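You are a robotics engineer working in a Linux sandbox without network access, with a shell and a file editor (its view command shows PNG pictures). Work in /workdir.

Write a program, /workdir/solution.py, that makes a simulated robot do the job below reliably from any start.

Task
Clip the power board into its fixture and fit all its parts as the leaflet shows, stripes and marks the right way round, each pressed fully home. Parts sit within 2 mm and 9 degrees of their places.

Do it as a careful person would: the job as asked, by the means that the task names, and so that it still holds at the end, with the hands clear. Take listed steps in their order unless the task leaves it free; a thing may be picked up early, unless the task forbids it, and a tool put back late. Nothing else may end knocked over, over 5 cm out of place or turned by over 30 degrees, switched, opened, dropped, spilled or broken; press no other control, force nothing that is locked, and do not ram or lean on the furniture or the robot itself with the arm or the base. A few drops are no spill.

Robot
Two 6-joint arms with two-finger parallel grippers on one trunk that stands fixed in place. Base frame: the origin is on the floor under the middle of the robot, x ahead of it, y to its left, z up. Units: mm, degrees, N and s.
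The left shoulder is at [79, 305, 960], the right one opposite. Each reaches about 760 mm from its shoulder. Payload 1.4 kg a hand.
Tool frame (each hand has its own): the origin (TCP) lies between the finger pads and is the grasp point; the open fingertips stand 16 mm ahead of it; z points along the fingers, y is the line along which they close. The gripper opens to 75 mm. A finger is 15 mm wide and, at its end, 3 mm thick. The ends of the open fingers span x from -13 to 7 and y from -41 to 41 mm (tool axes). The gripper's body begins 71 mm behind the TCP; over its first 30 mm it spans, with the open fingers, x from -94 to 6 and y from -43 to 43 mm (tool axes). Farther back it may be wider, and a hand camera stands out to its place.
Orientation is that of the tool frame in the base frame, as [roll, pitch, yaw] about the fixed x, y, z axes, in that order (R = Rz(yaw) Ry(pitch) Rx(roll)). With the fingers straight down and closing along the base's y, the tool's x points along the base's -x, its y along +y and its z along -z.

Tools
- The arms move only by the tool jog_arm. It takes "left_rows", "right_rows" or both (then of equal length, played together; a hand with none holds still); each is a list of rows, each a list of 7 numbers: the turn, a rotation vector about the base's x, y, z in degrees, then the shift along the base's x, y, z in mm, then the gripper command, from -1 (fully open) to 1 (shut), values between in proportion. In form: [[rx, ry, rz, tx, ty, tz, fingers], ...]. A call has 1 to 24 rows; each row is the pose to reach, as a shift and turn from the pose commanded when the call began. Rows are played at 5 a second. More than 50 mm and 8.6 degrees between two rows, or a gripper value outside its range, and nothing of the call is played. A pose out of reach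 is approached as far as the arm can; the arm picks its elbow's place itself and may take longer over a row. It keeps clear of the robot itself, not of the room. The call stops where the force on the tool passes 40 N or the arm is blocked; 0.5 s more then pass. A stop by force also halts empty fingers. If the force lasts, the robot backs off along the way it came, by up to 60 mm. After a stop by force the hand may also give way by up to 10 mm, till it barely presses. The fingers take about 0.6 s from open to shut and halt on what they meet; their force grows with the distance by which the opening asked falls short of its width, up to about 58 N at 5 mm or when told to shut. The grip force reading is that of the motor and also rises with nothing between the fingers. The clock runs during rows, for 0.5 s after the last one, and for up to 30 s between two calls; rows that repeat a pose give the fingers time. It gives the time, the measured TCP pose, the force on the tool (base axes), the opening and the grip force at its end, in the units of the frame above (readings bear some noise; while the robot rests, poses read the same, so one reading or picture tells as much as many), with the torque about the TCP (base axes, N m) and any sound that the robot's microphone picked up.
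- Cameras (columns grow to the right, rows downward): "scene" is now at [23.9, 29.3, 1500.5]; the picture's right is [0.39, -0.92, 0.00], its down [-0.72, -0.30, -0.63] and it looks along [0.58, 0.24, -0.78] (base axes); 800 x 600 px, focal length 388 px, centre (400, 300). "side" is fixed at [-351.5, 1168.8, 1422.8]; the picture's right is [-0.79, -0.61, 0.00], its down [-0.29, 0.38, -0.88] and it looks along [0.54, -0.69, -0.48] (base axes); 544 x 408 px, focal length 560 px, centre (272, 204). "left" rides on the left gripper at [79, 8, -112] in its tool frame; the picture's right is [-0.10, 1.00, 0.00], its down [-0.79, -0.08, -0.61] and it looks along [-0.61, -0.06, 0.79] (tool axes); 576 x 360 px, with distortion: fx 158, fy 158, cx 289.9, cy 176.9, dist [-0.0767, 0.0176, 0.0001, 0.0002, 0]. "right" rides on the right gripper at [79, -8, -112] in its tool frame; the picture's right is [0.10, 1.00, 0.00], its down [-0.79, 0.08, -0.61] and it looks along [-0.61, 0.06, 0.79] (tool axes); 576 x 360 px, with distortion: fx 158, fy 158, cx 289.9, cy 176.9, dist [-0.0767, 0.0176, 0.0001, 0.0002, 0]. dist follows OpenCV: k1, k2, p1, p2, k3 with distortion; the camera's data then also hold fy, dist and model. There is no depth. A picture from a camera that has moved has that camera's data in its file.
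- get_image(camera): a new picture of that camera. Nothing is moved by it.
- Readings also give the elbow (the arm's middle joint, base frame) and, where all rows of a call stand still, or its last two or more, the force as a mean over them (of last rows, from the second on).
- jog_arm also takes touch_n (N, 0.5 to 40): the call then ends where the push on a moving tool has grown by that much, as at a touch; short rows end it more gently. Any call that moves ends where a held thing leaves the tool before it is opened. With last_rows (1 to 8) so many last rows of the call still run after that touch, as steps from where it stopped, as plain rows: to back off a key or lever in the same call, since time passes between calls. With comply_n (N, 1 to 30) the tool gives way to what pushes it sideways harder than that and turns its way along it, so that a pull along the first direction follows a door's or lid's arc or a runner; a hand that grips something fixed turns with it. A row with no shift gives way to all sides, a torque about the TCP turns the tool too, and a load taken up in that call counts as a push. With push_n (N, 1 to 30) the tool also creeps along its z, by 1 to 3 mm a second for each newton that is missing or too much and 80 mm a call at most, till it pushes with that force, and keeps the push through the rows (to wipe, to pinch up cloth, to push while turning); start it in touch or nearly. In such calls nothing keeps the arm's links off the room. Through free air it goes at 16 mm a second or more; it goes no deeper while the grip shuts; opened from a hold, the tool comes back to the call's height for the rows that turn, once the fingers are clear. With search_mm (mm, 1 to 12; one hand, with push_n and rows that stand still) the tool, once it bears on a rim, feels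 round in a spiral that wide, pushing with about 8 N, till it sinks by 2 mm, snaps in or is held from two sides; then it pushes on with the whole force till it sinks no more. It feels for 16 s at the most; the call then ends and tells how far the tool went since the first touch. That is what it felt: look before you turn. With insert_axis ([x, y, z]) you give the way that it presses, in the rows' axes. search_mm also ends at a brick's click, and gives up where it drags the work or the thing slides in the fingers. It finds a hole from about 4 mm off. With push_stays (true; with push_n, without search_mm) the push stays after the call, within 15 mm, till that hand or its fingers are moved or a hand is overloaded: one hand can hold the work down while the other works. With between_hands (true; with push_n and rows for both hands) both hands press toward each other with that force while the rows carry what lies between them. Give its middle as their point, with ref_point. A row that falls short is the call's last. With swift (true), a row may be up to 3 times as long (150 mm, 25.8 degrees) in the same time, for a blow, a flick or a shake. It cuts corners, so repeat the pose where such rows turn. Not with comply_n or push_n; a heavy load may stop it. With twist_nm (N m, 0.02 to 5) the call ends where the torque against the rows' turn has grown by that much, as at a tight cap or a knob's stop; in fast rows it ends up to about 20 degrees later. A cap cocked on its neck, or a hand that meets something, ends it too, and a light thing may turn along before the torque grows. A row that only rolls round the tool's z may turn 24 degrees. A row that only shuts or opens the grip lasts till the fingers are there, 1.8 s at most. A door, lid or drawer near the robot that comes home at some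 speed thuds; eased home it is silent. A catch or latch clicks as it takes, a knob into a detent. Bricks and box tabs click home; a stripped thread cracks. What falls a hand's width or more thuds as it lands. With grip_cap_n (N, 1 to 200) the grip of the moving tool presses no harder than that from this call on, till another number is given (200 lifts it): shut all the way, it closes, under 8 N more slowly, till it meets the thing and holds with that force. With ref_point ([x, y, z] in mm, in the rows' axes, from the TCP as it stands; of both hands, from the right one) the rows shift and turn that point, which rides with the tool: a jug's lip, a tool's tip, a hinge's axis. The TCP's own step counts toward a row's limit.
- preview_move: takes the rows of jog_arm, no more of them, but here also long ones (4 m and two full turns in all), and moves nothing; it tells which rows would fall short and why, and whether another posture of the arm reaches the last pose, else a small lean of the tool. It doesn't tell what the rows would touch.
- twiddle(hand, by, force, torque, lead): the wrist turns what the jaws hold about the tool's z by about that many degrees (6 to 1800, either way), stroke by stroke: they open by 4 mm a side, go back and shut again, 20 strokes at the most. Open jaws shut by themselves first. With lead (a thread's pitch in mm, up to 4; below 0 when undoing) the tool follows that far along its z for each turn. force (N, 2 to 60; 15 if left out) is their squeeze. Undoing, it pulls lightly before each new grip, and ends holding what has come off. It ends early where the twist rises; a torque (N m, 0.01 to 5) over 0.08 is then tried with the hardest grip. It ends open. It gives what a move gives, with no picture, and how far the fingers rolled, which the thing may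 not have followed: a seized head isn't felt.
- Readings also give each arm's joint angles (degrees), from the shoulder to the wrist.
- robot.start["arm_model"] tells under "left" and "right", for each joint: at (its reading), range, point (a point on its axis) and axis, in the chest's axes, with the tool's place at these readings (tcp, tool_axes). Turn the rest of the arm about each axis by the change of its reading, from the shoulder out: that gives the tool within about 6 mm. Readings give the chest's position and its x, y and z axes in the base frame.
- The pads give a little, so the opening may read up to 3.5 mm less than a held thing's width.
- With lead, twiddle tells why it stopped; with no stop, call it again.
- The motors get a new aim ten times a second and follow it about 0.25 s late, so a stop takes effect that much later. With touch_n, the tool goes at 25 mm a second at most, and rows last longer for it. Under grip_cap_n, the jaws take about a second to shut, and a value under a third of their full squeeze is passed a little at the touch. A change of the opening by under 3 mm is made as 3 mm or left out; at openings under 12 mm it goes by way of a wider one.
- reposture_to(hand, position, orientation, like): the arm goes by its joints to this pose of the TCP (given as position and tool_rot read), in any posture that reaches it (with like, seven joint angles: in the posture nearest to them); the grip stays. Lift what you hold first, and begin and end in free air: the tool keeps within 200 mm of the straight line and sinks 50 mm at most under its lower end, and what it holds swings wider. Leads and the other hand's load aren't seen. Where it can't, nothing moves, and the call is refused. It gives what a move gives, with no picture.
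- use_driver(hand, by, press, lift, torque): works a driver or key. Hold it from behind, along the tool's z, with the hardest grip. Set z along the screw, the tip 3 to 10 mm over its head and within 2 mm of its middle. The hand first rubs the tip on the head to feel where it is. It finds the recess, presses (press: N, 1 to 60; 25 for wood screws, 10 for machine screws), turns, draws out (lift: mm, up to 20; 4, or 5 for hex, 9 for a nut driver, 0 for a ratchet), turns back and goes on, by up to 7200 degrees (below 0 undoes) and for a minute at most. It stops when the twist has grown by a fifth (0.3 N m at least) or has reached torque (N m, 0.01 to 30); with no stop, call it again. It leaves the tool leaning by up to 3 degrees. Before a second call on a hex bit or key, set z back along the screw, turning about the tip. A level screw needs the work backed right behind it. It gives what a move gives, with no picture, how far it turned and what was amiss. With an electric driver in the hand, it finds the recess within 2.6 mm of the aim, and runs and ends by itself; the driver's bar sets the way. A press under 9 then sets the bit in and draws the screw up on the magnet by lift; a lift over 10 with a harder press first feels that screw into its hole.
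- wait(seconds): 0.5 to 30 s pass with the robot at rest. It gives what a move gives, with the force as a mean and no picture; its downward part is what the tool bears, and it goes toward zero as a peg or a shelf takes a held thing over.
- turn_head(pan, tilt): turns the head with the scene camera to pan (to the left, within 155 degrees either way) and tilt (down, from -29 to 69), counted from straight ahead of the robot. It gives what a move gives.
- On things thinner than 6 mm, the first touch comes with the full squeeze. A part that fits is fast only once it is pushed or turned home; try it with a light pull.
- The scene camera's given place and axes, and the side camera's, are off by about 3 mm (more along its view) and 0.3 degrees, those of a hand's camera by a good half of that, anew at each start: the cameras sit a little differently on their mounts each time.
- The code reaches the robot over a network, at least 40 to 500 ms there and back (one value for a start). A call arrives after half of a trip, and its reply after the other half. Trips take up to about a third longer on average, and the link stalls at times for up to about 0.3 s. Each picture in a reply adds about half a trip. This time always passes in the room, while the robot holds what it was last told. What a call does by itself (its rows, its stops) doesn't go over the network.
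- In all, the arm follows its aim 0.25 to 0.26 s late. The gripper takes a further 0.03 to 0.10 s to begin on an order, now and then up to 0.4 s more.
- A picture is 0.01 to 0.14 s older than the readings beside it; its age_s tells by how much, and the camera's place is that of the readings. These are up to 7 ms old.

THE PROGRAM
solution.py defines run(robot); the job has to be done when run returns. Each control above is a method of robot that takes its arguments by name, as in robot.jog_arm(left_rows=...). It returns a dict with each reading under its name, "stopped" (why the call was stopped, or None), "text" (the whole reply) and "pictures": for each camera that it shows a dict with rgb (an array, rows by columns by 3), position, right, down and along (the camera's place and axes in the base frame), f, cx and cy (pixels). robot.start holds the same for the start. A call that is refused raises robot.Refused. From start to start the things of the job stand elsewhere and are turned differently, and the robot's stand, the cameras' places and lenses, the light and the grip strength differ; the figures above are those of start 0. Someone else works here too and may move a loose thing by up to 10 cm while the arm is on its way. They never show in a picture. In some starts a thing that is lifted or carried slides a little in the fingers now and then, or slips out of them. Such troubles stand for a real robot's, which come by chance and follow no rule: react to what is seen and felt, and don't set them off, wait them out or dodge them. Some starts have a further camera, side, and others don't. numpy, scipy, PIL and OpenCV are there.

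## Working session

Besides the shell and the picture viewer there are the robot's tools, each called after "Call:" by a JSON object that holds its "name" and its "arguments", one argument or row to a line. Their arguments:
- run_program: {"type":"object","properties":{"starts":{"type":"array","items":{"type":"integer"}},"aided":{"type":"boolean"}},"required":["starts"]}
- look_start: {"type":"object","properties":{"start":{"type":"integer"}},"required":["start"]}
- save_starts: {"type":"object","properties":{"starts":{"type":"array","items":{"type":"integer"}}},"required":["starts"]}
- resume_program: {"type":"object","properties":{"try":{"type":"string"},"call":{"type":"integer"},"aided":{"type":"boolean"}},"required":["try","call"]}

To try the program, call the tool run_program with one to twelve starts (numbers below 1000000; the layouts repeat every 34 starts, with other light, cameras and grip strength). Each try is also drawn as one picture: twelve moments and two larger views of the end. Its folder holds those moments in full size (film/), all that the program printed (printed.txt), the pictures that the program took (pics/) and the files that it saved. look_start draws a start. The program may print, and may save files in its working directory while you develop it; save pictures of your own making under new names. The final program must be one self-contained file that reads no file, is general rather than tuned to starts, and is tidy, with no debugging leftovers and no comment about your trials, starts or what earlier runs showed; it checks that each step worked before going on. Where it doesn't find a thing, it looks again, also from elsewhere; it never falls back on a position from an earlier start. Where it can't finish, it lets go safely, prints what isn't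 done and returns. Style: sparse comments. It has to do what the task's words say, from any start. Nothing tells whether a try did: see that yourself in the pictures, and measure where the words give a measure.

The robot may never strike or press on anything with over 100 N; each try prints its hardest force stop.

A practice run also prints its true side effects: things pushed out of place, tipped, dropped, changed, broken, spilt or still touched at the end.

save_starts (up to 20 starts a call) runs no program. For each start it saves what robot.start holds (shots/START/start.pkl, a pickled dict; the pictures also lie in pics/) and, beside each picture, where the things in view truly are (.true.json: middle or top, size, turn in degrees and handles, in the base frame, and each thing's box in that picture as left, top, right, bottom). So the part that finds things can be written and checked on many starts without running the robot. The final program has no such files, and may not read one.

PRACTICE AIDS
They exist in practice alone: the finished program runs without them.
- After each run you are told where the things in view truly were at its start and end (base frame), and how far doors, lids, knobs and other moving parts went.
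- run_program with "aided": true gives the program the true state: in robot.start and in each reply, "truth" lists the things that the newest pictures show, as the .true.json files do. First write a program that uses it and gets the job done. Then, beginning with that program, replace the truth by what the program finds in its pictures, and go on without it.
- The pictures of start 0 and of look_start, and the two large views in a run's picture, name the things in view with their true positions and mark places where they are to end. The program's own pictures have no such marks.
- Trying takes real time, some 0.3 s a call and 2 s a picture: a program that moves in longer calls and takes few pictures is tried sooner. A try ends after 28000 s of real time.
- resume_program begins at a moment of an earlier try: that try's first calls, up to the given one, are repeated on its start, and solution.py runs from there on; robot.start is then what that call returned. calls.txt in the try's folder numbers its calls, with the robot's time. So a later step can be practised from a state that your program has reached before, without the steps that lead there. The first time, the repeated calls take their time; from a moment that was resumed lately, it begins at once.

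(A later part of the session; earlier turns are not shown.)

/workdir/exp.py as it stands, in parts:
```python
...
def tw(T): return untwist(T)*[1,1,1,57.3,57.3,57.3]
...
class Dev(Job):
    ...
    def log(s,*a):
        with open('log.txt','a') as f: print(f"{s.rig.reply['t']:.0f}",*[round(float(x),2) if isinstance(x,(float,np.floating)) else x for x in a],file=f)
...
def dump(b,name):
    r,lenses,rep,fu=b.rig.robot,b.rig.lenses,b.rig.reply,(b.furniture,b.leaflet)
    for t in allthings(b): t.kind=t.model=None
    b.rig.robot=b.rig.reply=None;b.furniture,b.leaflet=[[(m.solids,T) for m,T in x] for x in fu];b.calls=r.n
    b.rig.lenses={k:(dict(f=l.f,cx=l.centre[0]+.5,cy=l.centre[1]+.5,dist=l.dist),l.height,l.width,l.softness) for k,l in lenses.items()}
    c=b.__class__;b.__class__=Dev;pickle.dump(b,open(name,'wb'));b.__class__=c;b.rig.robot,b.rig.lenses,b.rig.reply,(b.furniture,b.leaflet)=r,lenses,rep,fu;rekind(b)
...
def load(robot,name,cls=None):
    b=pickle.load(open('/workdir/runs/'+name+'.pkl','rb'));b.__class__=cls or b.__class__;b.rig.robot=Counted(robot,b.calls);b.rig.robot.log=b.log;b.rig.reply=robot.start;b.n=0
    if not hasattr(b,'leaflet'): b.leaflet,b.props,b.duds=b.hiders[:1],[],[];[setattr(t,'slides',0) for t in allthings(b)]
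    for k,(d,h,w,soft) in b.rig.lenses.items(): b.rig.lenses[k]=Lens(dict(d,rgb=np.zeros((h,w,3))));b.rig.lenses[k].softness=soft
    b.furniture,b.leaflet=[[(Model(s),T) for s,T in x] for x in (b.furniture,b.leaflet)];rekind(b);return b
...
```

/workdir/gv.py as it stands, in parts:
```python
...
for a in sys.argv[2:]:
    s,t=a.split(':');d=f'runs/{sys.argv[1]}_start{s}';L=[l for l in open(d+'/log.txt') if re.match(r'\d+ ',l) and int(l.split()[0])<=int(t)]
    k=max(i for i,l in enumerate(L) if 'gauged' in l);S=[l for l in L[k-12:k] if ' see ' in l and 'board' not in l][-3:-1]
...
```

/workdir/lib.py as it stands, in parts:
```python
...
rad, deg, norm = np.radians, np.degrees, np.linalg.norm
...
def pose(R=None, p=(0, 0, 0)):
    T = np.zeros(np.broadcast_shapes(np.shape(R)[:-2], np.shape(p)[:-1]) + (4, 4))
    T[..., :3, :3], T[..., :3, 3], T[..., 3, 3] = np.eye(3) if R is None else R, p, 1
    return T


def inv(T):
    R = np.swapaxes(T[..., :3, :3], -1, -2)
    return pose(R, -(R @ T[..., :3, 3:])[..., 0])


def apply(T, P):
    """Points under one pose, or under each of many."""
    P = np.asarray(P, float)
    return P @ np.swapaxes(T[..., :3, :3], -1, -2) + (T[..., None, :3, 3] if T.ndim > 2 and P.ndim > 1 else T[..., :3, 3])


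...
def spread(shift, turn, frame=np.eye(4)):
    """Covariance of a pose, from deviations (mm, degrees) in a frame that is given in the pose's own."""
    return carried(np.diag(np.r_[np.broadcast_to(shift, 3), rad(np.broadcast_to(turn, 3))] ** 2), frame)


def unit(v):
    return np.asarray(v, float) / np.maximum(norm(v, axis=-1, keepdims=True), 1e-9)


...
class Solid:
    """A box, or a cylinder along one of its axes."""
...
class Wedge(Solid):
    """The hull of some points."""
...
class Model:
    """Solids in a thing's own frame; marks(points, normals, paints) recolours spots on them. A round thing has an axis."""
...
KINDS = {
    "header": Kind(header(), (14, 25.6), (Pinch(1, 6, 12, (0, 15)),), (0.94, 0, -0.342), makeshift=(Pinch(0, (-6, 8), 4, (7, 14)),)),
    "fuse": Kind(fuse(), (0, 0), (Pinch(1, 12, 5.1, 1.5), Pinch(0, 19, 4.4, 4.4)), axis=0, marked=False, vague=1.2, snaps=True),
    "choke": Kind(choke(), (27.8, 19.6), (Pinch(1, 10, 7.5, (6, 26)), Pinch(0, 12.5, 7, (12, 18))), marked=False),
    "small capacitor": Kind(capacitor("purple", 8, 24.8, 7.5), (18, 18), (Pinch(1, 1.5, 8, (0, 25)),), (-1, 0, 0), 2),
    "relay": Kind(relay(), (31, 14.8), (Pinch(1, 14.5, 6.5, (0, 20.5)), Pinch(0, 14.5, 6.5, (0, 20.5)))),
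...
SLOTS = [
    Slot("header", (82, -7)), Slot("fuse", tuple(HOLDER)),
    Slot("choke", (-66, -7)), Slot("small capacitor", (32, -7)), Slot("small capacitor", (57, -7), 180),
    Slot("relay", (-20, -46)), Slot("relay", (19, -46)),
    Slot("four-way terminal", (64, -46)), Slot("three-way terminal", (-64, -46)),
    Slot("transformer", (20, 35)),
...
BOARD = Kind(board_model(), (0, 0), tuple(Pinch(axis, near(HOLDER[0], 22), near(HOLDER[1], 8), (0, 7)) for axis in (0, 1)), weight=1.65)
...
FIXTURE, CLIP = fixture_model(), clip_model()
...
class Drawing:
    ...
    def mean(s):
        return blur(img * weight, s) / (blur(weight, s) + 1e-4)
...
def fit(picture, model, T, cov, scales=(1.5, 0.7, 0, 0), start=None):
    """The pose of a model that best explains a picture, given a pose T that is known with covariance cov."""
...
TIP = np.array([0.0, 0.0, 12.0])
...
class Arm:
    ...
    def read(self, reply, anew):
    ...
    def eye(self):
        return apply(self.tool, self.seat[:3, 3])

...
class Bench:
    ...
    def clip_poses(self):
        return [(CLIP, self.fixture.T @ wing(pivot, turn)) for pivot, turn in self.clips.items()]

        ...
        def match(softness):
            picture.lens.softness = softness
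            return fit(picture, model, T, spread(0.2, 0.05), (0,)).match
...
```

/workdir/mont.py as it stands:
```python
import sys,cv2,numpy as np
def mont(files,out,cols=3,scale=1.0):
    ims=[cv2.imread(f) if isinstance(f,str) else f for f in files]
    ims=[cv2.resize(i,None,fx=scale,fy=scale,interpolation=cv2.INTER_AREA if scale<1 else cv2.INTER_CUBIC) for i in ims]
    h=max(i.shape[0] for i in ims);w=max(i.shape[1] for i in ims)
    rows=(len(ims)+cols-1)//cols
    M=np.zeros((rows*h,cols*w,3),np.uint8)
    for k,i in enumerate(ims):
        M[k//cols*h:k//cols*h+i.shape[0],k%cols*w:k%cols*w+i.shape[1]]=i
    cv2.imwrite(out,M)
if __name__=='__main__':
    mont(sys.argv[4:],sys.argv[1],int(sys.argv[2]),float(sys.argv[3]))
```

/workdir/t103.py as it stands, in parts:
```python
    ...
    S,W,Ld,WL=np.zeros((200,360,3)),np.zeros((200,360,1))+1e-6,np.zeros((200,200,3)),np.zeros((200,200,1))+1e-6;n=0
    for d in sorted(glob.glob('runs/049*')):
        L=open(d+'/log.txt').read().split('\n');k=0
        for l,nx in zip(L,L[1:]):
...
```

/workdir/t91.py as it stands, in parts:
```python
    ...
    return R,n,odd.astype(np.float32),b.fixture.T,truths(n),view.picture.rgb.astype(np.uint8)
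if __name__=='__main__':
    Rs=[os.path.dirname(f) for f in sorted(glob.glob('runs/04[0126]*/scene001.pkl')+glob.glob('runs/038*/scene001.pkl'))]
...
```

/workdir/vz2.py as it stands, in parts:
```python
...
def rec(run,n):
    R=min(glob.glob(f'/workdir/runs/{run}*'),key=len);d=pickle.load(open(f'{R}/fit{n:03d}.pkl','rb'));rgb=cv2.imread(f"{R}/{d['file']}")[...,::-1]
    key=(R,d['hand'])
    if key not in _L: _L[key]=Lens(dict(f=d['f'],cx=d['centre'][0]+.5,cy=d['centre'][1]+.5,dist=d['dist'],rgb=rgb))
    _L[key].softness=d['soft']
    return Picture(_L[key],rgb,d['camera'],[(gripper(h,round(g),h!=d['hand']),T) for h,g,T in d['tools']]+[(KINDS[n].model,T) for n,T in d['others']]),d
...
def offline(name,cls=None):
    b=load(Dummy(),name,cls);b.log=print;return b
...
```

View /workdir/v/a.png

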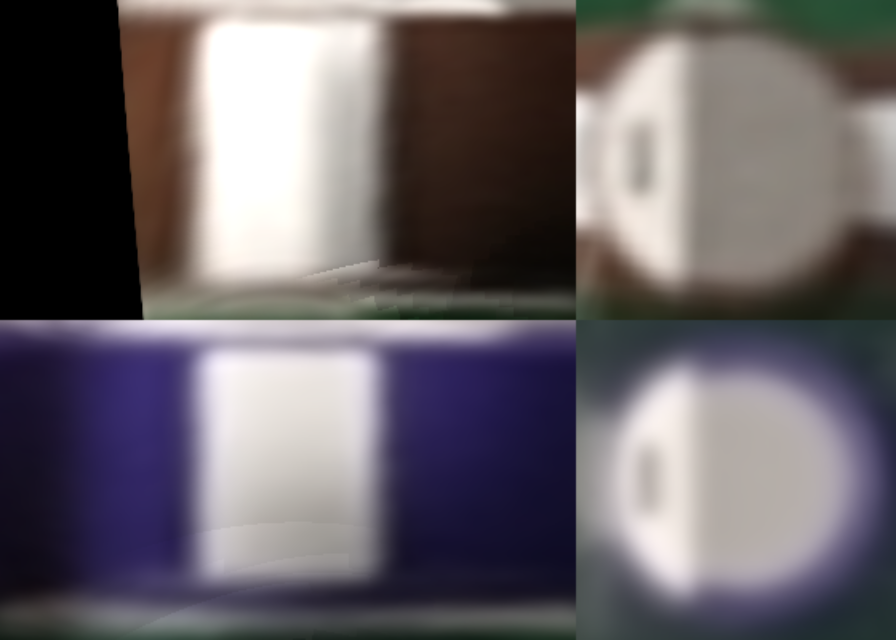

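```bash
cd /workdir && python dabs.py 049 '^(?!.*large).*(FAIL|STUCK)' 0 | cut -c1-290 | grep -v "^#.*xx"; grep -n "^def transformer" -A16 src/b_models.py | cut -d- -f2-; python dabs.py 049 '^(?!.*large).*ok' 99 | grep -v "^#" | sed -E 's/^[0-9]+ . ([a-z -]+)\|.* n ([0-9]+) ok.*/\1:\2/' | awk -F: '{a[$1]=a[$1]" "$2} END{for(k in a) print k,a[k]}'
```

```text
# 049_start137
2002 l regulator|T -1 1 -1 y0 t0  n 5 STUCK (-37 -5 35) (45 -6 35) (9 28 39) (20 23 40) (-21 3 28) P27 s1.0
# 049_start138
2616 l small cap|T 0 -1 0 y-1 t-1  n 3 FAIL (-42 8 45) (3 -17 45) (-13 2 -10) s2.0
# 049_start140
# 049_start141
1239 r choke|T -1 0 -2 y1 t0  n 3 FAIL (44 -16 36) (-13 -5 37) (10 -2 -19) s3.4
1301 r choke|T 0 0 -4 y-3 t0  n 3 FAIL (55 -15 11) (-17 9 9) (13 13 -44)
1752 l small cap|T 0 3 1 y13 t-1  n 16 FAIL (-39 12 62) (15 -3 66) (5 -21 65) (19 -8 65) (-14 11 63) (1 12 62) (-5 -9 61) (-1 -16 61) (10 7 60) (14 16 60) (-10 16 59) (-8 1 59) (-3 -1 58) (18 -6 58) (17 -15 58) (-4 13 57)
1932 l small cap|T -2 3 2 y1 t-1  n 16 FAIL (-28 -1 71) (11 10 71) (16 6 71) (6 -19 70) (4 -12 70) (-12 16 69) (15 -8 69) (-8 14 68) (7 7 69) (7 9 69) (19 5 69) (-6 -2 68) (29 -6 68) (11 -9 68) (28 -7 68) (-17 -10 67)
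2279 l small cap|T -1 1 0 y10 t0  n 16 FAIL (-23 -4 57) (-15 9 57) (0 -10 56) (-7 9 56) (0 -2 54) (-1 7 54) (12 2 53) (5 14 52) (24 -11 51) (13 -9 50) (-4 10 50) (28 -3 49) (1 -15 48) (10 -13 47) (-11 3 42) P17 s1.5 (-1 3 43) P17 s0.7
# 049_start142
1113 l small cap|T 0 1 0 y3 t-1  n 8 FAIL (-43 9 51) (4 -13 49) (28 -24 48) (-17 16 47) (11 3 45) (10 -10 44) (-17 7 43) (-11 2 -11) s2.0
1892 r transform|T 1 0 1 y0 t-1  n 6 FAIL (-48 11 65) (-23 -9 69) (22 -6 60) (-14 -17 68) (10 8 106) (7 -18 53) P17 s3.2
# 049_start143
# 049_start144
# 049_start147
# 049_start148
# 049_start149
# 049_start150
2301 l transform|T 1 0 0 y0 t1  n 7 FAIL (-6 26 66) (-2 -14 71) (5 -6 72) (-18 -26 69) (-13 -21 74) (-35 -10 68) (-33 3 74)
2366 l transform|T 1 0 0 y0 t1  n 6 FAIL (-21 5 77) (-8 -6 76) (3 -9 73) (4 -21 73) (-8 14 63) (5 -9 55) P17 s1.9
# 049_start151
2054 r three-way|T 1 0 1 y-1 t0  n 2 STUCK (36 4 62) (9 9 46) P31 s2.2
2090 r three-way|T -1 0 0 y0 t0  n 4 STUCK (20 -4 61) (15 7 62) (2 -23 60) (28 10 45) P31 s2.3
2561 r transform|T 1 2 1 y0 t1  n 16 FAIL (-54 -28 43) (-9 -11 41) (-19 13 40) (-22 36 40) (-7 8 40) (-18 -11 40) (-6 12 38) (24 -14 39) (6 0 40) (-19 2 40) (0 0 39) (5 -3 38) (-2 6 38) (-29 7 39) (13 16 38) (5 -5 38)
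2921 l regulator|T 0 -1 -7 y-179 t-178  n 3 FAIL (-64 -30 -17) (20 14 -22) (22 9 -29)
157:def transformer():
    def marks(P, N, paints):
        top = (N[:, 2] > 0.9) & (P[:, 2] > 31)
        mark(paints, top & (np.abs(P[:, 0]) < 15.6) & (np.abs(P[:, 1]) < 5.5), "yellow")
        mark(paints, top & (np.hypot(P[:, 0] + 18, P[:, 1] + 3.5) < 2.9), "white")
        mark(paints, (N[:, 1] < -0.9) & (np.abs(P[:, 0]) < 7) & (np.abs(P[:, 2] - 17) < 4.5), "lid")
    z = (6, 29.8)
    coil = [Solid("yellow", 14.5, 11.5, z), Solid("yellow", 9.5, 16.5, z)]
    coil += [post("yellow", x, y, 5, z) for x in (-9.5, 9.5) for y in (-11.5, 11.5)]
    legs = pins([(-12, -13), (12, -13), (-12, 13), (0, 13), (12, 13)])
    return Model([Solid("black", 21, 7.5, (0, 32)), Solid("black", 18.5, 17.5, (0, 4.5))] + coil + legs, marks)


def regulator():
    def marks(P, N, paints):
        mark(paints, (np.abs(P[:, 0]) < 16.5) & (P[:, 1] > -3.1) & (P[:, 1] < 10) & (np.abs(N[:, 2]) < 0.5), "shade")
    fins = [Solid("alloy", near(x, 0.8), (-4, 11.5), (0, 39)) for x in np.linspace(-16.2, 16.2, 7)]
1239 r choke|T -1 0 -2 y1 t0  n 3 FAIL   
three-way  2 3 4 4 2 2 7 2 3 2
four-way  1 7 3 6 8 2 4 2 3 5 10 2
relay  8 6 7 4 2 3 3 3 3 3 2 5 7 2 3 1 2 3 1 3 3 8 2 2 3 2 15
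choke  2 2 4 2 15 2 2 7 2 3 2
1301 r choke|T 0 0 -4 y-3 t0  n 3 FAIL   
regulator  2 2 8 2 9 2 3 3 3
small cap  6 4 5 11 2 5 3 3 8 4 2 2 3 2 6 10 4 3 2 3 8 3
transform  5 2 3 5 2 3 2 4 7 2
fuse  7 4 4 1 2 1 2 3 1 5 2 9 10 2 1 2 6 15 12 6 3
header  4 1 2 3 4 3 6 2 2 2 4 5
```

```bash
cd /workdir && cat fits.py; cat > full.py <<'EOF'
import sys,re,cv2,numpy as np,pickle
# full.py RUN cols start:t[:regex] ... -> whole picture of the last fit up to t
ims=[]
for a in sys.argv[3:]:
    s,t,*rx=a.split(':');d=f'runs/{sys.argv[1]}_start{s}';L=[l for l in open(d+'/log.txt') if re.match(r'\d+ +(see|ident) ',l) and int(l.split()[0])<=int(t) and re.search((rx+['.'])[0],l)]
    print(s,re.sub(r'\s+',' ',L[-1])[:150]);r=pickle.load(open(d+f'/fit{int(L[-1].split()[2]):03d}.pkl','rb'));im=(255*(cv2.imread(d+'/'+r['file'])[::-1,::-1]/255)**.75).astype(np.uint8).copy()
    cv2.putText(im,a,(2,350),0,.5,(0,255,255));ims.append(im)
c=int(sys.argv[2]);ims+=[0*ims[0]]*(-len(ims)%c)
im=np.vstack([np.hstack(ims[i:i+c]) for i in range(0,len(ims),c)]);k=min(1,1400/im.shape[1]);cv2.imwrite('v/a.png',cv2.resize(im,None,fx=k,fy=k,interpolation=cv2.INTER_AREA))
EOF
rm -f v/*; python full.py 049 3 144:3100 148:2750 138:4342 150:3036 140:2963 141:4326
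```

```text
import sys,cv2,glob,numpy as np
from mont import mont
run=glob.glob(f'runs/{sys.argv[1]}*')[0];ns=[]
for a in sys.argv[3:]:
    p=list(map(int,a.split(':')));ns+=list(range(*p)) if len(p)>1 else p
ims=[]
for n in ns:
    i=cv2.imread(f'{run}/fit{n:03d}.jpg')
    if i is not None: cv2.putText(i,str(n),(2,14),0,.5,(0,255,255),1);ims.append(i)
mont(ims,'v/a.png',int(sys.argv[2]),.8)
144 3095 see 587 l board 0.46 628 0.67 
148 2748 see 688 l board 0.54 671 0.67 
138 4340 see 879 l board 0.58 741 0.75 
150 3034 see 691 r board 0.45 223 0.53 
140 2961 see 606 r board 0.35 8 0.55 
141 4324 see 924 r board 0.54 849 0.77 
```

View /workdir/v/a.png

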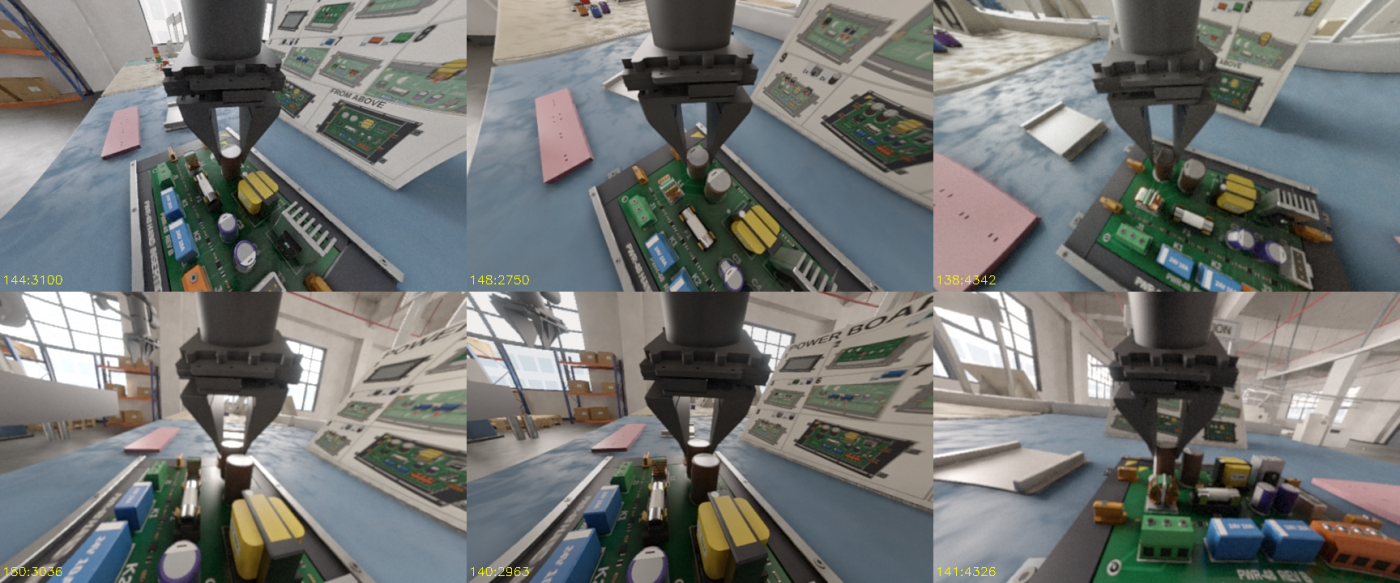

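```bash
cd /workdir && sed -n '/^class Solid/,/^def capacitor/p' src/b_models.py | head -90; sed -n '/^class Picture/,/^class Search/p' src/c_vision.py
```

```text
class Solid:
    """A box, or a cylinder along one of its axes."""

    planes = np.zeros((0, 4))

    def __init__(self, paint, x, y, z, axis=None):
        span = np.array([(-s, s) if np.isscalar(s) else s for s in (x, y, z)], float)
        self.paint, self.axis = PAINT[paint], axis
        self.centre, self.half = span.mean(1), np.abs(span[:, 1] - span[:, 0]) / 2
        self.corners = self.centre + CORNERS * self.half

    def outline(self):
        """Points whose hull is the solid."""
        if self.axis is None:
            return self.corners
        ring = [(math.cos(a), math.sin(a), end) for a in rad(np.arange(0, 360, 15)) for end in (-1, 1)]
        return self.centre + np.roll(ring, self.axis + 1, 1) * self.half

    def distance(self, P):
        d = np.abs(P - self.centre) - self.half
        if self.axis is not None:
            a, b = (self.axis + 1) % 3, (self.axis + 2) % 3
            d = np.stack([d[..., self.axis], np.hypot(P[..., a] - self.centre[a], P[..., b] - self.centre[b]) - self.half[a]], -1)
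        return norm(np.maximum(d, 0), axis=-1) + np.minimum(d.max(-1), 0)


class Wedge(Solid):
    """The hull of some points."""

    def __init__(self, paint, points):
        points = np.array(points, float)
        super().__init__(paint, *zip(points.min(0), points.max(0)))
        self.corners = points
        self.planes = np.unique(ConvexHull(points).equations.round(5), axis=0)

    def distance(self, P):
        return (P @ self.planes[:, :3].T + self.planes[:, 3]).max(-1)


def near(c, r):
    return c - r, c + r


def post(paint, x, y, r, z):
    return Solid(paint, near(x, r), near(y, r), z, 2)


class Model:
    """Solids in a thing's own frame; marks(points, normals, paints) recolours spots on them. A round thing has an axis."""

    def __init__(self, solids, marks=None, ink=None, axis=None):
        self.solids, self.marks, self.ink, self.axis = solids, marks, ink, axis
        corners = np.concatenate([s.corners for s in solids])
        self.box = Solid("black", *zip(corners.min(0), corners.max(0)))

    def distance(self, P):
        return np.min([s.distance(P) for s in self.solids], 0)

    @cached_property
    def hull(self):
        points = np.concatenate([s.outline() for s in self.solids])
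        return points[ConvexHull(points).vertices]

    @cached_property
    def middle(self):
        return np.average([s.centre for s in self.solids], 0, [s.half.prod() for s in self.solids])

    @cached_property
    def legs(self):
        return [s.centre * (1, 1, 0) for s in self.solids if s.centre[2] < -1]

    def resting(self, down):
        """The pose on a level with one side down and the middle over the origin."""
        R = rx(math.pi) if down[2] > 0.999 else rotation(unit(np.cross(down, -UP)) * math.acos(-down[2]))
        return pose(R, [*-(R @ self.middle)[:2], -(self.hull @ R[2]).min()])


def mark(paints, where, paint):
    paints[where] = PAINT[paint]


PIN = 5.0


def pins(places):
    return [post("metal", x, y, 0.55, (-PIN + 0.3, 0)) for x, y in places]


def capacitor(paint, r, height, pitch):
class Picture:
    lens: Lens
    rgb: np.ndarray
    camera: np.ndarray
    others: list = field(default_factory=list)

    def project(self, P):
        return self.lens.project(apply(inv(self.camera), P))

    def ray(self, u, v):
        at = np.full((1, 1, 2), (u + 1, v + 1), np.float32)
        return self.camera[:3, :3] @ [*cv2.remap(self.lens.slopes, at, None, cv2.INTER_LINEAR, borderMode=cv2.BORDER_REPLICATE)[0, 0], 1]

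    def on_plane(self, uv, point, normal):
        d, eye = self.ray(*uv), self.camera[:3, 3]
        return eye + d * ((point - eye) @ normal) / (d @ normal)


def cast(lens, model, T, box, fine=1):
    """Depth, paint and normal for each ray in a window; T is the model's frame in the camera's."""
    eye = inv(T)[:3, 3].astype(np.float32)
    rays = lens.rays(box, fine) @ T[:3, :3].astype(np.float32)
    D = np.ascontiguousarray(np.moveaxis(rays, 2, 0))
    D[np.abs(D) < 1e-6] = 1e-6
    depth = np.full(D.shape[1:], np.inf, np.float32)
    which = np.zeros(D.shape[1:], np.int16)
    for k, solid in enumerate(model.solids):
        u0, v0, u1, v1 = lens.window(T, solid, 1) if depth.size > 6000 else box
        cut = np.s_[max(v0 - box[1], 0) * fine:max(v1 - box[1], 0) * fine, max(u0 - box[0], 0) * fine:max(u1 - box[0], 0) * fine]
        d, o, half = D[(slice(None),) + cut], (eye - solid.centre).astype(np.float32), solid.half.astype(np.float32)
        enter, leave = np.float32(1), depth[cut]
        for plane in solid.planes.astype(np.float32):
            toward = np.tensordot(plane[:3], d, 1) + np.float32(1e-12)
            t = -(plane[:3] @ eye + plane[3]) / toward
            enter, leave = np.where(toward < 0, np.maximum(enter, t), enter), np.where(toward > 0, np.minimum(leave, t), leave)
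        for a in range(3) if solid.axis is None else (solid.axis,):
            mid, reach = -o[a] / d[a], half[a] / np.abs(d[a])
            enter, leave = np.maximum(enter, mid - reach), np.minimum(leave, mid + reach)
        if solid.axis is not None:
            a, b = (solid.axis + 1) % 3, (solid.axis + 2) % 3
            dd = d[a] * d[a] + d[b] * d[b]
            mid = -(o[a] * d[a] + o[b] * d[b]) / dd
            reach = np.sqrt(np.maximum(half[a] ** 2 * dd - (o[a] * d[b] - o[b] * d[a]) ** 2, 0)) / dd
            enter, leave = np.maximum(enter, mid - reach), np.minimum(leave, mid + reach)
        hit = enter < leave
        depth[cut][hit], which[cut][hit] = enter[hit], k
    return depth, which, rays, eye


class Drawing:
    """A model as a camera would see it, split into layers of one paint and one direction each."""

    def __init__(self, lens, model, T, box, fine=2):
        depth, which, rays, eye = cast(lens, model, T, box, fine)
        h, w = depth.shape[0] // fine, depth.shape[1] // fine
        v, u = np.nonzero(np.isfinite(depth))
        k, t = which[v, u], depth[v, u]
        P = eye + rays[v, u] * t[:, None]
        centres, halves, axes, paints = (np.array([getattr(s, n) for s in model.solids], float)[k]
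                                         for n in ("centre", "half", "axis", "paint"))
        rel = P - centres
        face = np.argmax(np.abs(rel) - halves, 1)
        N = np.eye(3)[face] * np.sign(rel)
        along = np.arange(3) == axes[:, None]
        curved = along.any(1) & (((np.abs(rel) - halves) * along).sum(1) < -0.01)
        N[curved] = (rel / halves * ~along)[curved]
        for n, solid in enumerate(model.solids):
            if len(solid.planes):
                N[k == n] = solid.planes[np.argmax(P[k == n] @ solid.planes[:, :3].T + solid.planes[:, 3], 1), :3]
        paints = paints.astype(int)
        if model.marks:
            model.marks(P, N, paints)
        cell = (v // fine) * w + u // fine
        cells, groups, shares = np.repeat(cell, 3), (6 * paints[:, None] + 2 * np.arange(3) + (N < 0)).ravel(), (N * N).ravel()
        used = shares > 1e-3
        cells, groups, shares = cells[used], groups[used], shares[used]
        if model.ink is not None:
            top = (paints == PAINT["resist"]) & (N[:, 2] > 0.9)
            col, row = (P[top, 0] + 100) / INK_STEP, (65 - P[top, 1]) / INK_STEP
            ink = model.ink[np.clip(row.astype(int), 0, model.ink.shape[0] - 1), np.clip(col.astype(int), 0, model.ink.shape[1] - 1)]
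            cells, groups, shares = np.r_[cells, cell[top]], np.r_[groups, np.full(len(ink), 6 * PAINT["ink"] + 4)], np.r_[shares, ink]
        present = np.bincount(groups, minlength=1) > 0
        self.groups = np.flatnonzero(present)
        n = max(len(self.groups), 1)
        layers = np.bincount(cells * n + (np.cumsum(present) - 1)[groups], shares, h * w * n) / fine ** 2
        self.layers = layers.reshape(h, w, n).astype(np.float32)
        count = np.bincount(cell, minlength=h * w).reshape(h, w)
        self.cover = (count / fine ** 2).astype(np.float32)
        self.depth = (np.bincount(cell, t, h * w).reshape(h, w) / np.maximum(count, 1)).astype(np.float32)

    def colours(self, up, ground):
        """Expected colour of each layer, lit from above (up, in the model's frame); bare alloy mirrors the ground."""
        facing = up[self.groups % 6 // 2] * (1 - 2 * (self.groups % 2))
        mirror = (0.8 * (self.groups // 6 == PAINT["alloy"]) * np.clip(1 - 1.5 * facing, 0, 1))[:, None]
        return (COLOURS[self.groups // 6] * (0.68 + 0.32 * facing)[:, None] * (1 - mirror) + 0.85 * mirror * ground).astype(np.float32)


def nearest(picture, box):
    """Depth of the other things in a window."""
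    u0, v0, u1, v1 = box
    depth = np.full((v1 - v0, u1 - u0), np.inf, np.float32)
    for model, T in picture.others:
        T = inv(picture.camera) @ T
        a0, b0, a1, b1 = picture.lens.window(T, model.box, 1)
        a0, b0, a1, b1 = max(a0, u0), max(b0, v0), min(a1, u1), min(b1, v1)
        if a0 < a1 and b0 < b1:
            cut = np.s_[b0 - v0:b1 - v0, a0 - u0:a1 - u0]
            depth[cut] = np.minimum(depth[cut], cast(picture.lens, model, T, (a0, b0, a1, b1))[0])
    return depth


def band(img, weight, scale, wide):
    """What is left of a picture between a fine and a wide blur, from the pixels that count."""
    def mean(s):
        return blur(img * weight, s) / (blur(weight, s) + 1e-4)
    return (mean(scale) if scale > 0.3 else img) - mean(wide)


HUES = (1.6 * np.eye(3) - 0.3).astype(np.float32)


def slope(img, axis):
    return cv2.Sobel(img, -1, 1 - axis, axis, ksize=1, scale=0.5).reshape(img.shape)


class Comparison:
    """A drawing laid over a picture, with its colours adapted to the light."""

    def __init__(self, picture, model, T, scale, fine=2):
        self.lens, self.T = picture.lens, inv(picture.camera) @ T
        self.box = u0, v0, u1, v1 = self.lens.window(self.T, model.box, int(6 + 4 * scale))
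        self.count, self.cut = 0, np.s_[v0:v1, u0:u1]
        if u1 - u0 < 8 or v1 - v0 < 8:
            return
        drawing = Drawing(self.lens, model, self.T, self.box, fine)
        inside = drawing.cover > 0
        if inside.sum() < 10:
            return
        self.seen = seen = picture.rgb[self.cut].astype(np.float32)
        depth = fill_in(drawing.depth[..., None], inside)[..., 0]
        free = ~grow(nearest(picture, self.box) < np.where(inside, depth, np.inf), 1 + int(scale > 1))
        soft = self.lens.softness
        ground = fill_in(seen, free & ~grow(inside, int(round(1 + soft + 1.5 * scale))), 1.5 + scale)
        layers, cover = blur(drawing.layers, soft), blur(drawing.cover, soft)[..., None]
        behind = ground * (1 - cover)
        region = free & (cover[..., 0] > 0.02)
        self.visible = (free & inside).sum() / inside.sum()
        if region.sum() < 10:
            return
        A, b, usual = layers[region], (seen - behind)[region], drawing.colours(T[2, :3], ground[region].mean(0))
        guess = A @ usual
        usual *= np.clip((guess * b).sum() / (guess * guess).sum(), 0.5, 1.7)
        tie = (25 / LEEWAY[drawing.groups // 6]) ** 2 + (0.02 + 0.7 * scale ** 2) * (A * A).sum(0)
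        self.tints = np.linalg.solve(A.T @ A + np.diag(tie), A.T @ b + tie[:, None] * usual).astype(np.float32)
        self.drawn = behind + layers @ self.tints
        self.expected = behind + layers @ usual
        self.likely = self.expected + layers @ ((self.tints - usual) * np.isin(drawing.groups // 6, SHINY)[:, None]) * 0.6
        self.free, self.region, self.ground, self.groups = free, region, ground, drawing.groups

        weight, wide = free.astype(np.float32)[..., None], 2.2 + 2 * scale
        self.target, source = band(seen @ HUES, weight, scale, wide), band(self.drawn @ HUES, weight, scale, wide)
        own = layers @ self.tints
        gx, gy = (band((slope(own, k) - ground * slope(cover, k)) @ HUES, weight, scale, wide) for k in (0, 1))
        strength = (gx * gx + gy * gy).sum(2)
        use = grow(inside, int(2 + scale)) & ~grow(~free, 1)
        use[:2], use[-2:], use[:, :2], use[:, -2:] = False, False, False, False
        self.use, self.weight, self.wide = use, weight, wide
        self.trust = use * (1 - np.minimum((layers @ GLITTER[drawing.groups // 6]) ** 2, 0.87))
        if scale > 1.5:
            use = use & (np.add(*np.indices(use.shape)) % 2 == 0) & (np.arange(u1 - u0) % int(scale) == 0)
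        if use.sum() > 3000:
            use = use & (strength > np.partition(strength[use], -3000)[-3000])
        v, u = np.nonzero(use)
        self.count = len(u)
        self.points = apply(inv(self.T), self.lens.rays(self.box)[v, u] * depth[v, u, None])
        self.source, self.slope = source[v, u], np.stack([gx[v, u], gy[v, u]], -1)
        self.whole, self.shares, self.axis = source, self.trust[v, u], model.axis
        if self.axis is not None:
            stripe, pins = (drawing.layers @ (drawing.groups // 6 == PAINT[paint]) for paint in ("white", "metal"))
            border = grow(stripe > 0, 1 + int(scale)) & grow(drawing.cover - stripe - pins > 0.1, 1 + int(scale)) & inside
            self.spinning = (border | grow(pins > 0, 1) & ~grow(drawing.cover - pins > 0.1, 1) | (pins > 0))[v, u] & (self.axis == 2)

    def places(self, T):
        """Where the drawn points go as the model moves; on a round thing, only stripe and pins follow the spin."""
        P = self.points
        if self.axis is not None:
            P = np.where(self.spinning[:, None], P, P @ about(self.axis, untwist(inv(self.T) @ T)[3 + self.axis]))
        return self.lens.project(apply(T, P))

    def sample(self, T):
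        uv = (self.places(T) - self.box[:2]).astype(np.float32)
        return cv2.remap(self.target, uv[None, :, 0], uv[None, :, 1], cv2.INTER_CUBIC, borderMode=cv2.BORDER_REPLICATE)[0]

    def refine(self, prior, information, rounds=5):
        """Moves the model to fit; prior is its expected frame in the camera's."""
        T = self.T
        base, steps = self.places(T), np.r_[[0.05] * 3, [0.001] * 3]
        flow = np.stack([self.places(T @ twist(d)) - base for d in np.diag(steps)], -1) / steps
        J = np.einsum("ncu,nup->ncp", self.slope, flow)
        contrast = (self.slope ** 2).sum((1, 2))
        level = 0.5 * np.percentile(contrast, 80) + 4
        for _ in range(rounds):
            r = self.sample(T) - self.source
            miss = (r * r).sum(1)
            w = self.shares / (contrast + level) / (1 + miss / (2.5 * np.median(miss) + 0.3 * contrast + 10))
            w *= min(1.0, 600 / len(w)) ** 0.5 / 0.6
            Jw = (J * w[:, None, None]).reshape(-1, 6)
            H = Jw.T @ J.reshape(-1, 6)
            step = -np.linalg.solve(H + information, Jw.T @ r.ravel() + information @ untwist(inv(prior) @ T))
            T = T @ twist(step)
        return T, H

    def verdict(self):
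        """How well the edges match, how much they explain, and how much better than bare ground the colours do."""
        seen, drawn, likely = (band(img @ HUES, self.weight, 0.7, self.wide) for img in (self.seen, self.drawn, self.likely))
        ab, aa, bb = (((a * b).sum(2) * self.trust).sum() for a, b in ((seen, drawn), (seen, seen), (drawn, drawn)))
        self.gains = self.trust * sum((2 * squash(seen) * squash(img) - squash(img) ** 2).sum(2) for img in (drawn, likely)) / 2
        seen, expected, ground = (shades(blur(img, 1)) for img in (self.seen, self.expected, self.ground))
        miss, *bare = ((((a - b) ** 2).sum(2) * self.trust)[self.region].sum() for a, b in ((seen, expected), (seen, ground), (expected, ground)))
        return ab / math.sqrt(aa * bb + 1e-6), self.gains.sum(), 1 - (miss + 1) / (max(bare) + 1)


@dataclass
class Estimate:
    T: np.ndarray
    cov: np.ndarray
    match: float = 0.0
    gain: float = 0.0
    presence: float = 0.0
    last: Comparison = None


def fit(picture, model, T, cov, scales=(1.5, 0.7, 0, 0), start=None):
    """The pose of a model that best explains a picture, given a pose T that is known with covariance cov."""
    information, prior = np.linalg.inv(cov), inv(picture.camera) @ T
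    result = Estimate(T if start is None else start, cov)
    for scale in scales:
        comparison = Comparison(picture, model, result.T, scale, 1 if scale > 1 else 2)
        if comparison.count < 12:
            return Estimate(T, cov)
        found, H = comparison.refine(prior, information)
        result = Estimate(picture.camera @ found, np.linalg.inv(H + information))
    return Estimate(result.T, result.cov, *comparison.verdict(), comparison)


def squash(img):
    return img / np.sqrt((img * img).sum(2, keepdims=True) + 150)


def shades(rgb):
    """Two channels of hue, which light and shadow leave alone, and a weak one of brightness."""
    r, g, b = np.moveaxis(np.asarray(rgb, np.float32), -1, 0)
    total = np.maximum(r + g + b, 0) + 45
    return np.stack([230 * (r - g) / total, 135 * (r + g - 2 * b) / total, 32 * np.log(total)], -1)


def correlate(img, template):
    return cv2.matchTemplate(img, template.astype(np.float32), cv2.TM_CCORR)


class Search:
```

```bash
cd /workdir && sed -n '/^def board_model/,/^def gripper/p' src/b_models.py | cut -c1-190 | head -64
```

```text
def board_model():
    x, y = HOLDER
    holder = [Solid("black", near(x, 22), near(y, 8), (0, 8))]
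    holder += [Solid("black", near(x + s * 21, 1), near(y, 4.2), (8, 14.5)) for s in (-1, 1)]
    holder += [Solid("brass", near(x + s * 14.4, 3.5), near(y + t * 6.3, 0.9), (8, 19.5)) for s in (-1, 1) for t in (-1, 1)]
    return Model([Solid("resist", 100, 65, (-1.6, 0))] + holder, ink=silkscreen())


def fixture_model():
    def marks(P, N, paints):
        x, y = P[:, 0], P[:, 1]
        top = (N[:, 2] > 0.9) & (np.abs(P[:, 2]) < 0.1)
        mark(paints, top & (x > -117.8) & (y - 82 > 1.3 * (x + 103.3)), "yellow")
        mark(paints, top & (np.abs(x - 1.5) < 48) & (np.abs(y + 74) < 2.6), "lid")
        screw = np.hypot(np.abs(np.abs(x) - 80) - 40, np.abs(y) - 86) < 1.6
        mark(paints, screw & (N[:, 2] > 0.9), "black")
    solids = [Solid("floor", 100, 65, (-12, -10.3))]
    for s in (-1, 1):
        solids += [Solid("frame", (s * 100.5, s * 130), 90, (-12, 0)), Solid("frame", 100.5, (s * 65.5, s * 90), (-12, 0)),
                   Solid("frame", (s * 95, s * 100.5), 65.5, (-12, -1.8)), Solid("frame", 95, (s * 60, s * 65.5), (-12, -1.8)),
                   Solid("frame", (s * 86, s * 95), (-60, -52), (-12, -1.8)), post("metal", s * 92, -58, 1.6, (-2, 1.5)),
                   Solid("rail", 130, (s * 82, s * 90), (0, 4))]
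        solids += [Solid("floor", (s * 130, s * 146), near(y, 10), (-12, -9)) for y in (-60, 60)]
    return Model(solids, marks)


def clip_model():
    return Model([Solid("amber", (-7.5, 15.3), 4.9, (0.3, 3.4)), Solid("amber", (-6.5, 14.4), 2.1, (3.4, 15.5)),
                  post("metal", 0, 0, 2, (15, 16))])


# Sections of a finger: z, the x of its slanted edge, its inner and its outer face.
FINGER = (16, -5, 0, 2.9), (-8, -26.5, 0.7, 6.8), (-46, -70, 3.2, 22.3), (-52, -94, 3.2, 27), (-66, -94, 3.2, 27)
EDGE = 6.5


def leaflet_model():
    def marks(P, N, paints):
        x, z = P[:, 0], P[:, 2]
        mark(paints, (np.abs(np.abs(np.abs(x) - 100) - 50) < 41) & (np.abs(z % 81 - 34) < 22) & (z < 230) & ((z > 80) | (x < -100)), "floor")
        mark(paints, (np.abs(np.abs(x - 53) - 79) < 53) & (np.abs(z - 46) < 29), "black")
    return Model([Wedge("white", [(x, y + t, z) for x in (-211, 211) for y, z in ((0, 0), (150, 266)) for t in (0, 6)])], marks)


def wing(pivot, turn):
    """A swing clip on the fixture, from open at 0 degrees to shut at 90."""
    return pose(rz(np.sign(pivot[1]) * rad(90 + np.sign(pivot[0]) * turn)), (*pivot, 0))


@lru_cache(32)
def fingers(gap, pieces=2):
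    return Model([Wedge("finger", [(x, s * (gap / 2 + y), z) for z, slant, *faces in FINGER[k:k + 2] for x in (slant, EDGE) for y in faces])
                  for s in (-1, 1) for k in range(pieces)])


@lru_cache(32)
def gripper(hand, gap, camera=True):
```

```bash
cd /workdir && cat > t104.py <<'EOF'
from vz2 import *
import glob,re,copy
def moved(s,T):
    if len(s.planes): n=Wedge('black',apply(T,s.corners))
    else: c=apply(T,s.corners);n=Solid('black',*zip(c.min(0),c.max(0)),s.axis)
    n.paint=s.paint;return n
def assembled(pieces):
    def marks(P,N,paints):
        for model,T in pieces:
            if model.marks:
                Q=apply(inv(T),P);own=np.flatnonzero((np.abs(Q-model.box.centre)<model.box.half+.1).all(1)&np.isin(paints,[s.paint for s in model.solids]))
                some=paints[own];model.marks(Q[own],N[own]@T[:3,:3],some);paints[own]=some
    return Model([moved(s,T) for m,T in pieces for s in m.solids if s.centre[2]>-1 or s.half[0]>1],marks,BOARD.model.ink)
def cases():
  for d in sorted(glob.glob('runs/049*')):
    L=open(d+'/log.txt').read().split('\n');step=0;b=None
    for i,l in enumerate(L):
        if m:=re.search(r'== (\d+) .*call (\d+)',l): step=int(m[1]);st=m[2]
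        if step>=8 and step!=9 and ' dab 1 ' in l:
            yield d[5:],step,st,int([x for x in L[i-3:i] if ' see ' in x][-1].split()[2])
def setup(run,st,n):
    b=offline(f'{run}/state{st}');P,r=rec(run,n);B=r['T'];tool=[T for h,g,T in r['tools'] if h==r['hand']][0]
    name,W=min(r['others'],key=lambda o:norm(apply(o[1],KINDS[o[0]].model.middle)-apply(tool,TIP))+30*any(np.allclose(o[1],B@s.seat,atol=1.2) for s in SLOTS))
    seated=[(KINDS[s.kind].model,s.seat) for s in SLOTS if any(n==s.kind and T is not W and norm((T-B@s.seat)[:3,3])<2 for n,T in r['others'])]
    return b,P,B,tool,name,W,seated
if __name__=='__main__':
  res=[]
  for k,(run,step,st,n) in enumerate(cases()):
    if k%2!=int(sys.argv[1]): continue
    b,P,B,tool,name,W,seated=setup(run,st,n)
    if name=='fuse': continue
    F=inv(B)@b.fixture.T;cl=b.clip_poses();few=P.others[:2]+cl+[(KINDS[name].model,W)];row=[]
    for model,X,oth in ((BOARD.model,np.eye(4),P.others+cl),(FIXTURE,F,P.others+cl+[(BOARD.model,B)]),(assembled([(BOARD.model,np.eye(4))]+seated),np.eye(4),few),(assembled([(BOARD.model,np.eye(4)),(FIXTURE,pose(None,F[:3,3]))]+seated),np.eye(4),few)):
        t=time.process_time();e=fit(replace(P,others=oth),model,B@X,spread(2.5,.8,pose(None,apply(inv(B@X),apply(tool,TIP)))),(2.5,1.5,.7,0,0))
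        row.append([*(inv(e.T@inv(X))@W)[:3,3],e.match,time.process_time()-t])
    res.append((run,step,n,name,np.array(row),unit(P.camera[:3,3]-B[:3,3])[2],tw(F),P.camera[2,3]-752))
  pickle.dump(res,open(f'/tmp/t104_{sys.argv[1]}.pkl','wb'))
EOF
(python t104.py 0 & python t104.py 1; wait) 2>&1 | tail -5; cat > t105.py <<'EOF'
from exp import *
R=sorted(sum([pickle.load(open(f'/tmp/t104_{k}.pkl','rb')) for k in (0,1)],[]),key=lambda r:r[:3])
np.set_printoptions(precision=2)
for lo,hi in ((8,12),(13,16),(17,18),(19,20)):
    A=np.array([r[4] for r in R if lo<=r[1]<=hi and r[4][3,2]>2]);print(lo,hi,len(A),'z',A[:,:,2].mean(0),'sd',A[:,:,2].std(0),'match',A[:,:,3].mean(0),'t',A[:,:,4].mean(0),'dxy',np.sqrt(((A[:,:,:2]-A[:,3:,:2])**2).sum(2).mean(0)))
np.set_printoptions(precision=1)
for r in R:
    if np.ptp(r[4][[0,2,3],2])>1.5 or abs(r[4][3,2]-5)>1.6: print(r[0][-3:],r[1],r[2],r[3][:7],r[4][:,2],(r[4][:,3]*100).astype(int),round(r[5],2),int(r[7]))
print({r[0][-3:]:str(r[6]) for r in R})
EOF
python t105.py
```

```text
8 12 49 z [5.5  5.55 5.49 5.55] sd [0.69 0.94 0.68 0.73] match [0.77 0.73 0.76 0.72] t [0.44 0.65 1.05 1.96] dxy [0.37 1.17 0.32 0.  ]
13 16 47 z [5.17 5.33 5.42 5.39] sd [0.74 1.   0.68 0.62] match [0.68 0.78 0.7  0.72] t [0.35 0.61 1.57 2.2 ] dxy [0.6  1.25 0.37 0.  ]
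17 18 24 z [5.28 3.94 4.76 4.85] sd [1.18 1.94 0.78 0.8 ] match [0.6  0.5  0.64 0.62] t [0.46 0.76 2.16 3.42] dxy [1.13 3.79 0.69 0.  ]
19 20 42 z [3.49 3.51 4.55 4.45] sd [1.25 1.8  0.7  0.72] match [0.57 0.65 0.69 0.66] t [0.43 0.65 2.3  3.9 ] dxy [0.84 3.01 0.47 0.  ]
137 16 385 three-w [3.3 4.3 5.1 5.4] [67 73 77 72] 0.32 66
137 17 427 transfo [7.8 5.  6.5 6.6] [40 22 52 51] 0.53 68
138 19 772 large c [ 2.9 -6.9  5.   5. ] [34 14 55 54] 0.3 36
138 20 879 large c [1.8 3.1 4.5 3.4] [58 80 67 67] 0.96 159
140 20 594 large c [3.5 4.4 5.8 5.8] [38 81 62 66] 0.82 89
140 20 606 large c [2.4 3.2 5.1 4.3] [35 81 58 63] 0.82 88
141 10 243 choke [1.1 1.8 1.1 1.2] [69 57 69 64] 0.62 59
141 12 392 small c [7.1 7.5 7.1 7. ] [78 80 76 73] 0.82 89
141 20 890 large c [3.  4.9 4.6 5. ] [43 67 65 60] 0.78 102
141 20 899 large c [2.6 4.9 4.  4.5] [47 68 65 61] 0.78 101
142 10 160 choke [-0.5 -0.4 -0.5 -0.8] [69 59 69 65] 0.62 57
142 17 445 transfo [7.6 2.7 5.3 5.3] [57 19 59 46] 0.42 49
144 10 168 choke [7.6 8.3 7.6 8. ] [83 89 85 84] 0.98 173
144 12 239 small c [6.8 7.1 6.8 6.8] [81 89 78 79] 0.97 148
144 19 587 large c [1.7 3.3 3.7 3.8] [46 81 73 76] 0.89 139
144 19 603 large c [1.7 3.4 3.5 3.8] [55 82 72 75] 0.89 136
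144 19 617 large c [1.6 3.1 3.2 3.5] [60 83 74 76] 0.88 133
144 19 661 large c [2.1 2.5 2.7 2.8] [68 84 78 78] 0.96 159
147 16 466 three-w [4.4 5.2 5.4 6.1] [36 55 44 46] 0.6 61
147 19 588 large c [2.3 2.8 4.6 4.3] [62 87 78 77] 1.0 173
147 19 593 large c [2.5 2.5 4.3 3.9] [64 88 78 78] 1.0 173
147 20 712 large c [2.2 1.8 4.  2.4] [63 93 79 82] 0.88 183
148 15 381 four-wa [6.2 7.  6.4 6.6] [66 81 73 72] 0.82 96
148 20 688 large c [0.2 2.6 3.9 3.6] [53 85 74 75] 0.99 158
148 20 704 large c [1.4 3.6 5.1 4.6] [57 85 74 75] 0.99 157
150 17 500 transfo [6.6 3.1 4.9 4.3] [49 22 54 41] 0.42 52
150 17 514 transfo [7.7 3.7 5.  4.7] [53 24 53 41] 0.42 52
150 20 691 large c [2.  3.6 4.8 4.8] [44 61 57 59] 0.79 84
150 20 718 large c [3.2 5.  6.6 6.1] [35 55 58 57] 0.8 82
151 18 700 regulat [-1.7 -1.7 -0.9 -1.5] [74 81 75 75] 0.88 117
{'137': '[-0.3  0.7 -1.1 -0.  -0.1 -0.1]', '138': '[ 0.8  0.6 -1.6 -0.3 -0.1 -0. ]', '140': '[ 0.1  0.7 -0.9 -0.1 -0.2 -0.1]', '141': '[ 0.4  1.2 -0.9 -0.  -0.2 -0.1]', '142': '[ 0.4 -0.1 -0.9 -0.1 -0.1 -0.2]', '143': '[ 0.3  0.4 -0.8  0.  -0.1 -0.1]', '144': '[ 0.3  0.4 -0.5 -0.1 -0.   0. ]', '147': '[ 0.3  0.1 -1.2 -0.   0.  -0.2]', '148': '[-0.   0.1 -0.9 -0.1 -0.1 -0.1]', '150': '[-0.1  0.2 -1.1 -0.1 -0.   0. ]', '151': '[ 0.1  0.3 -1.1 -0.  -0.1 -0.1]'}
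```

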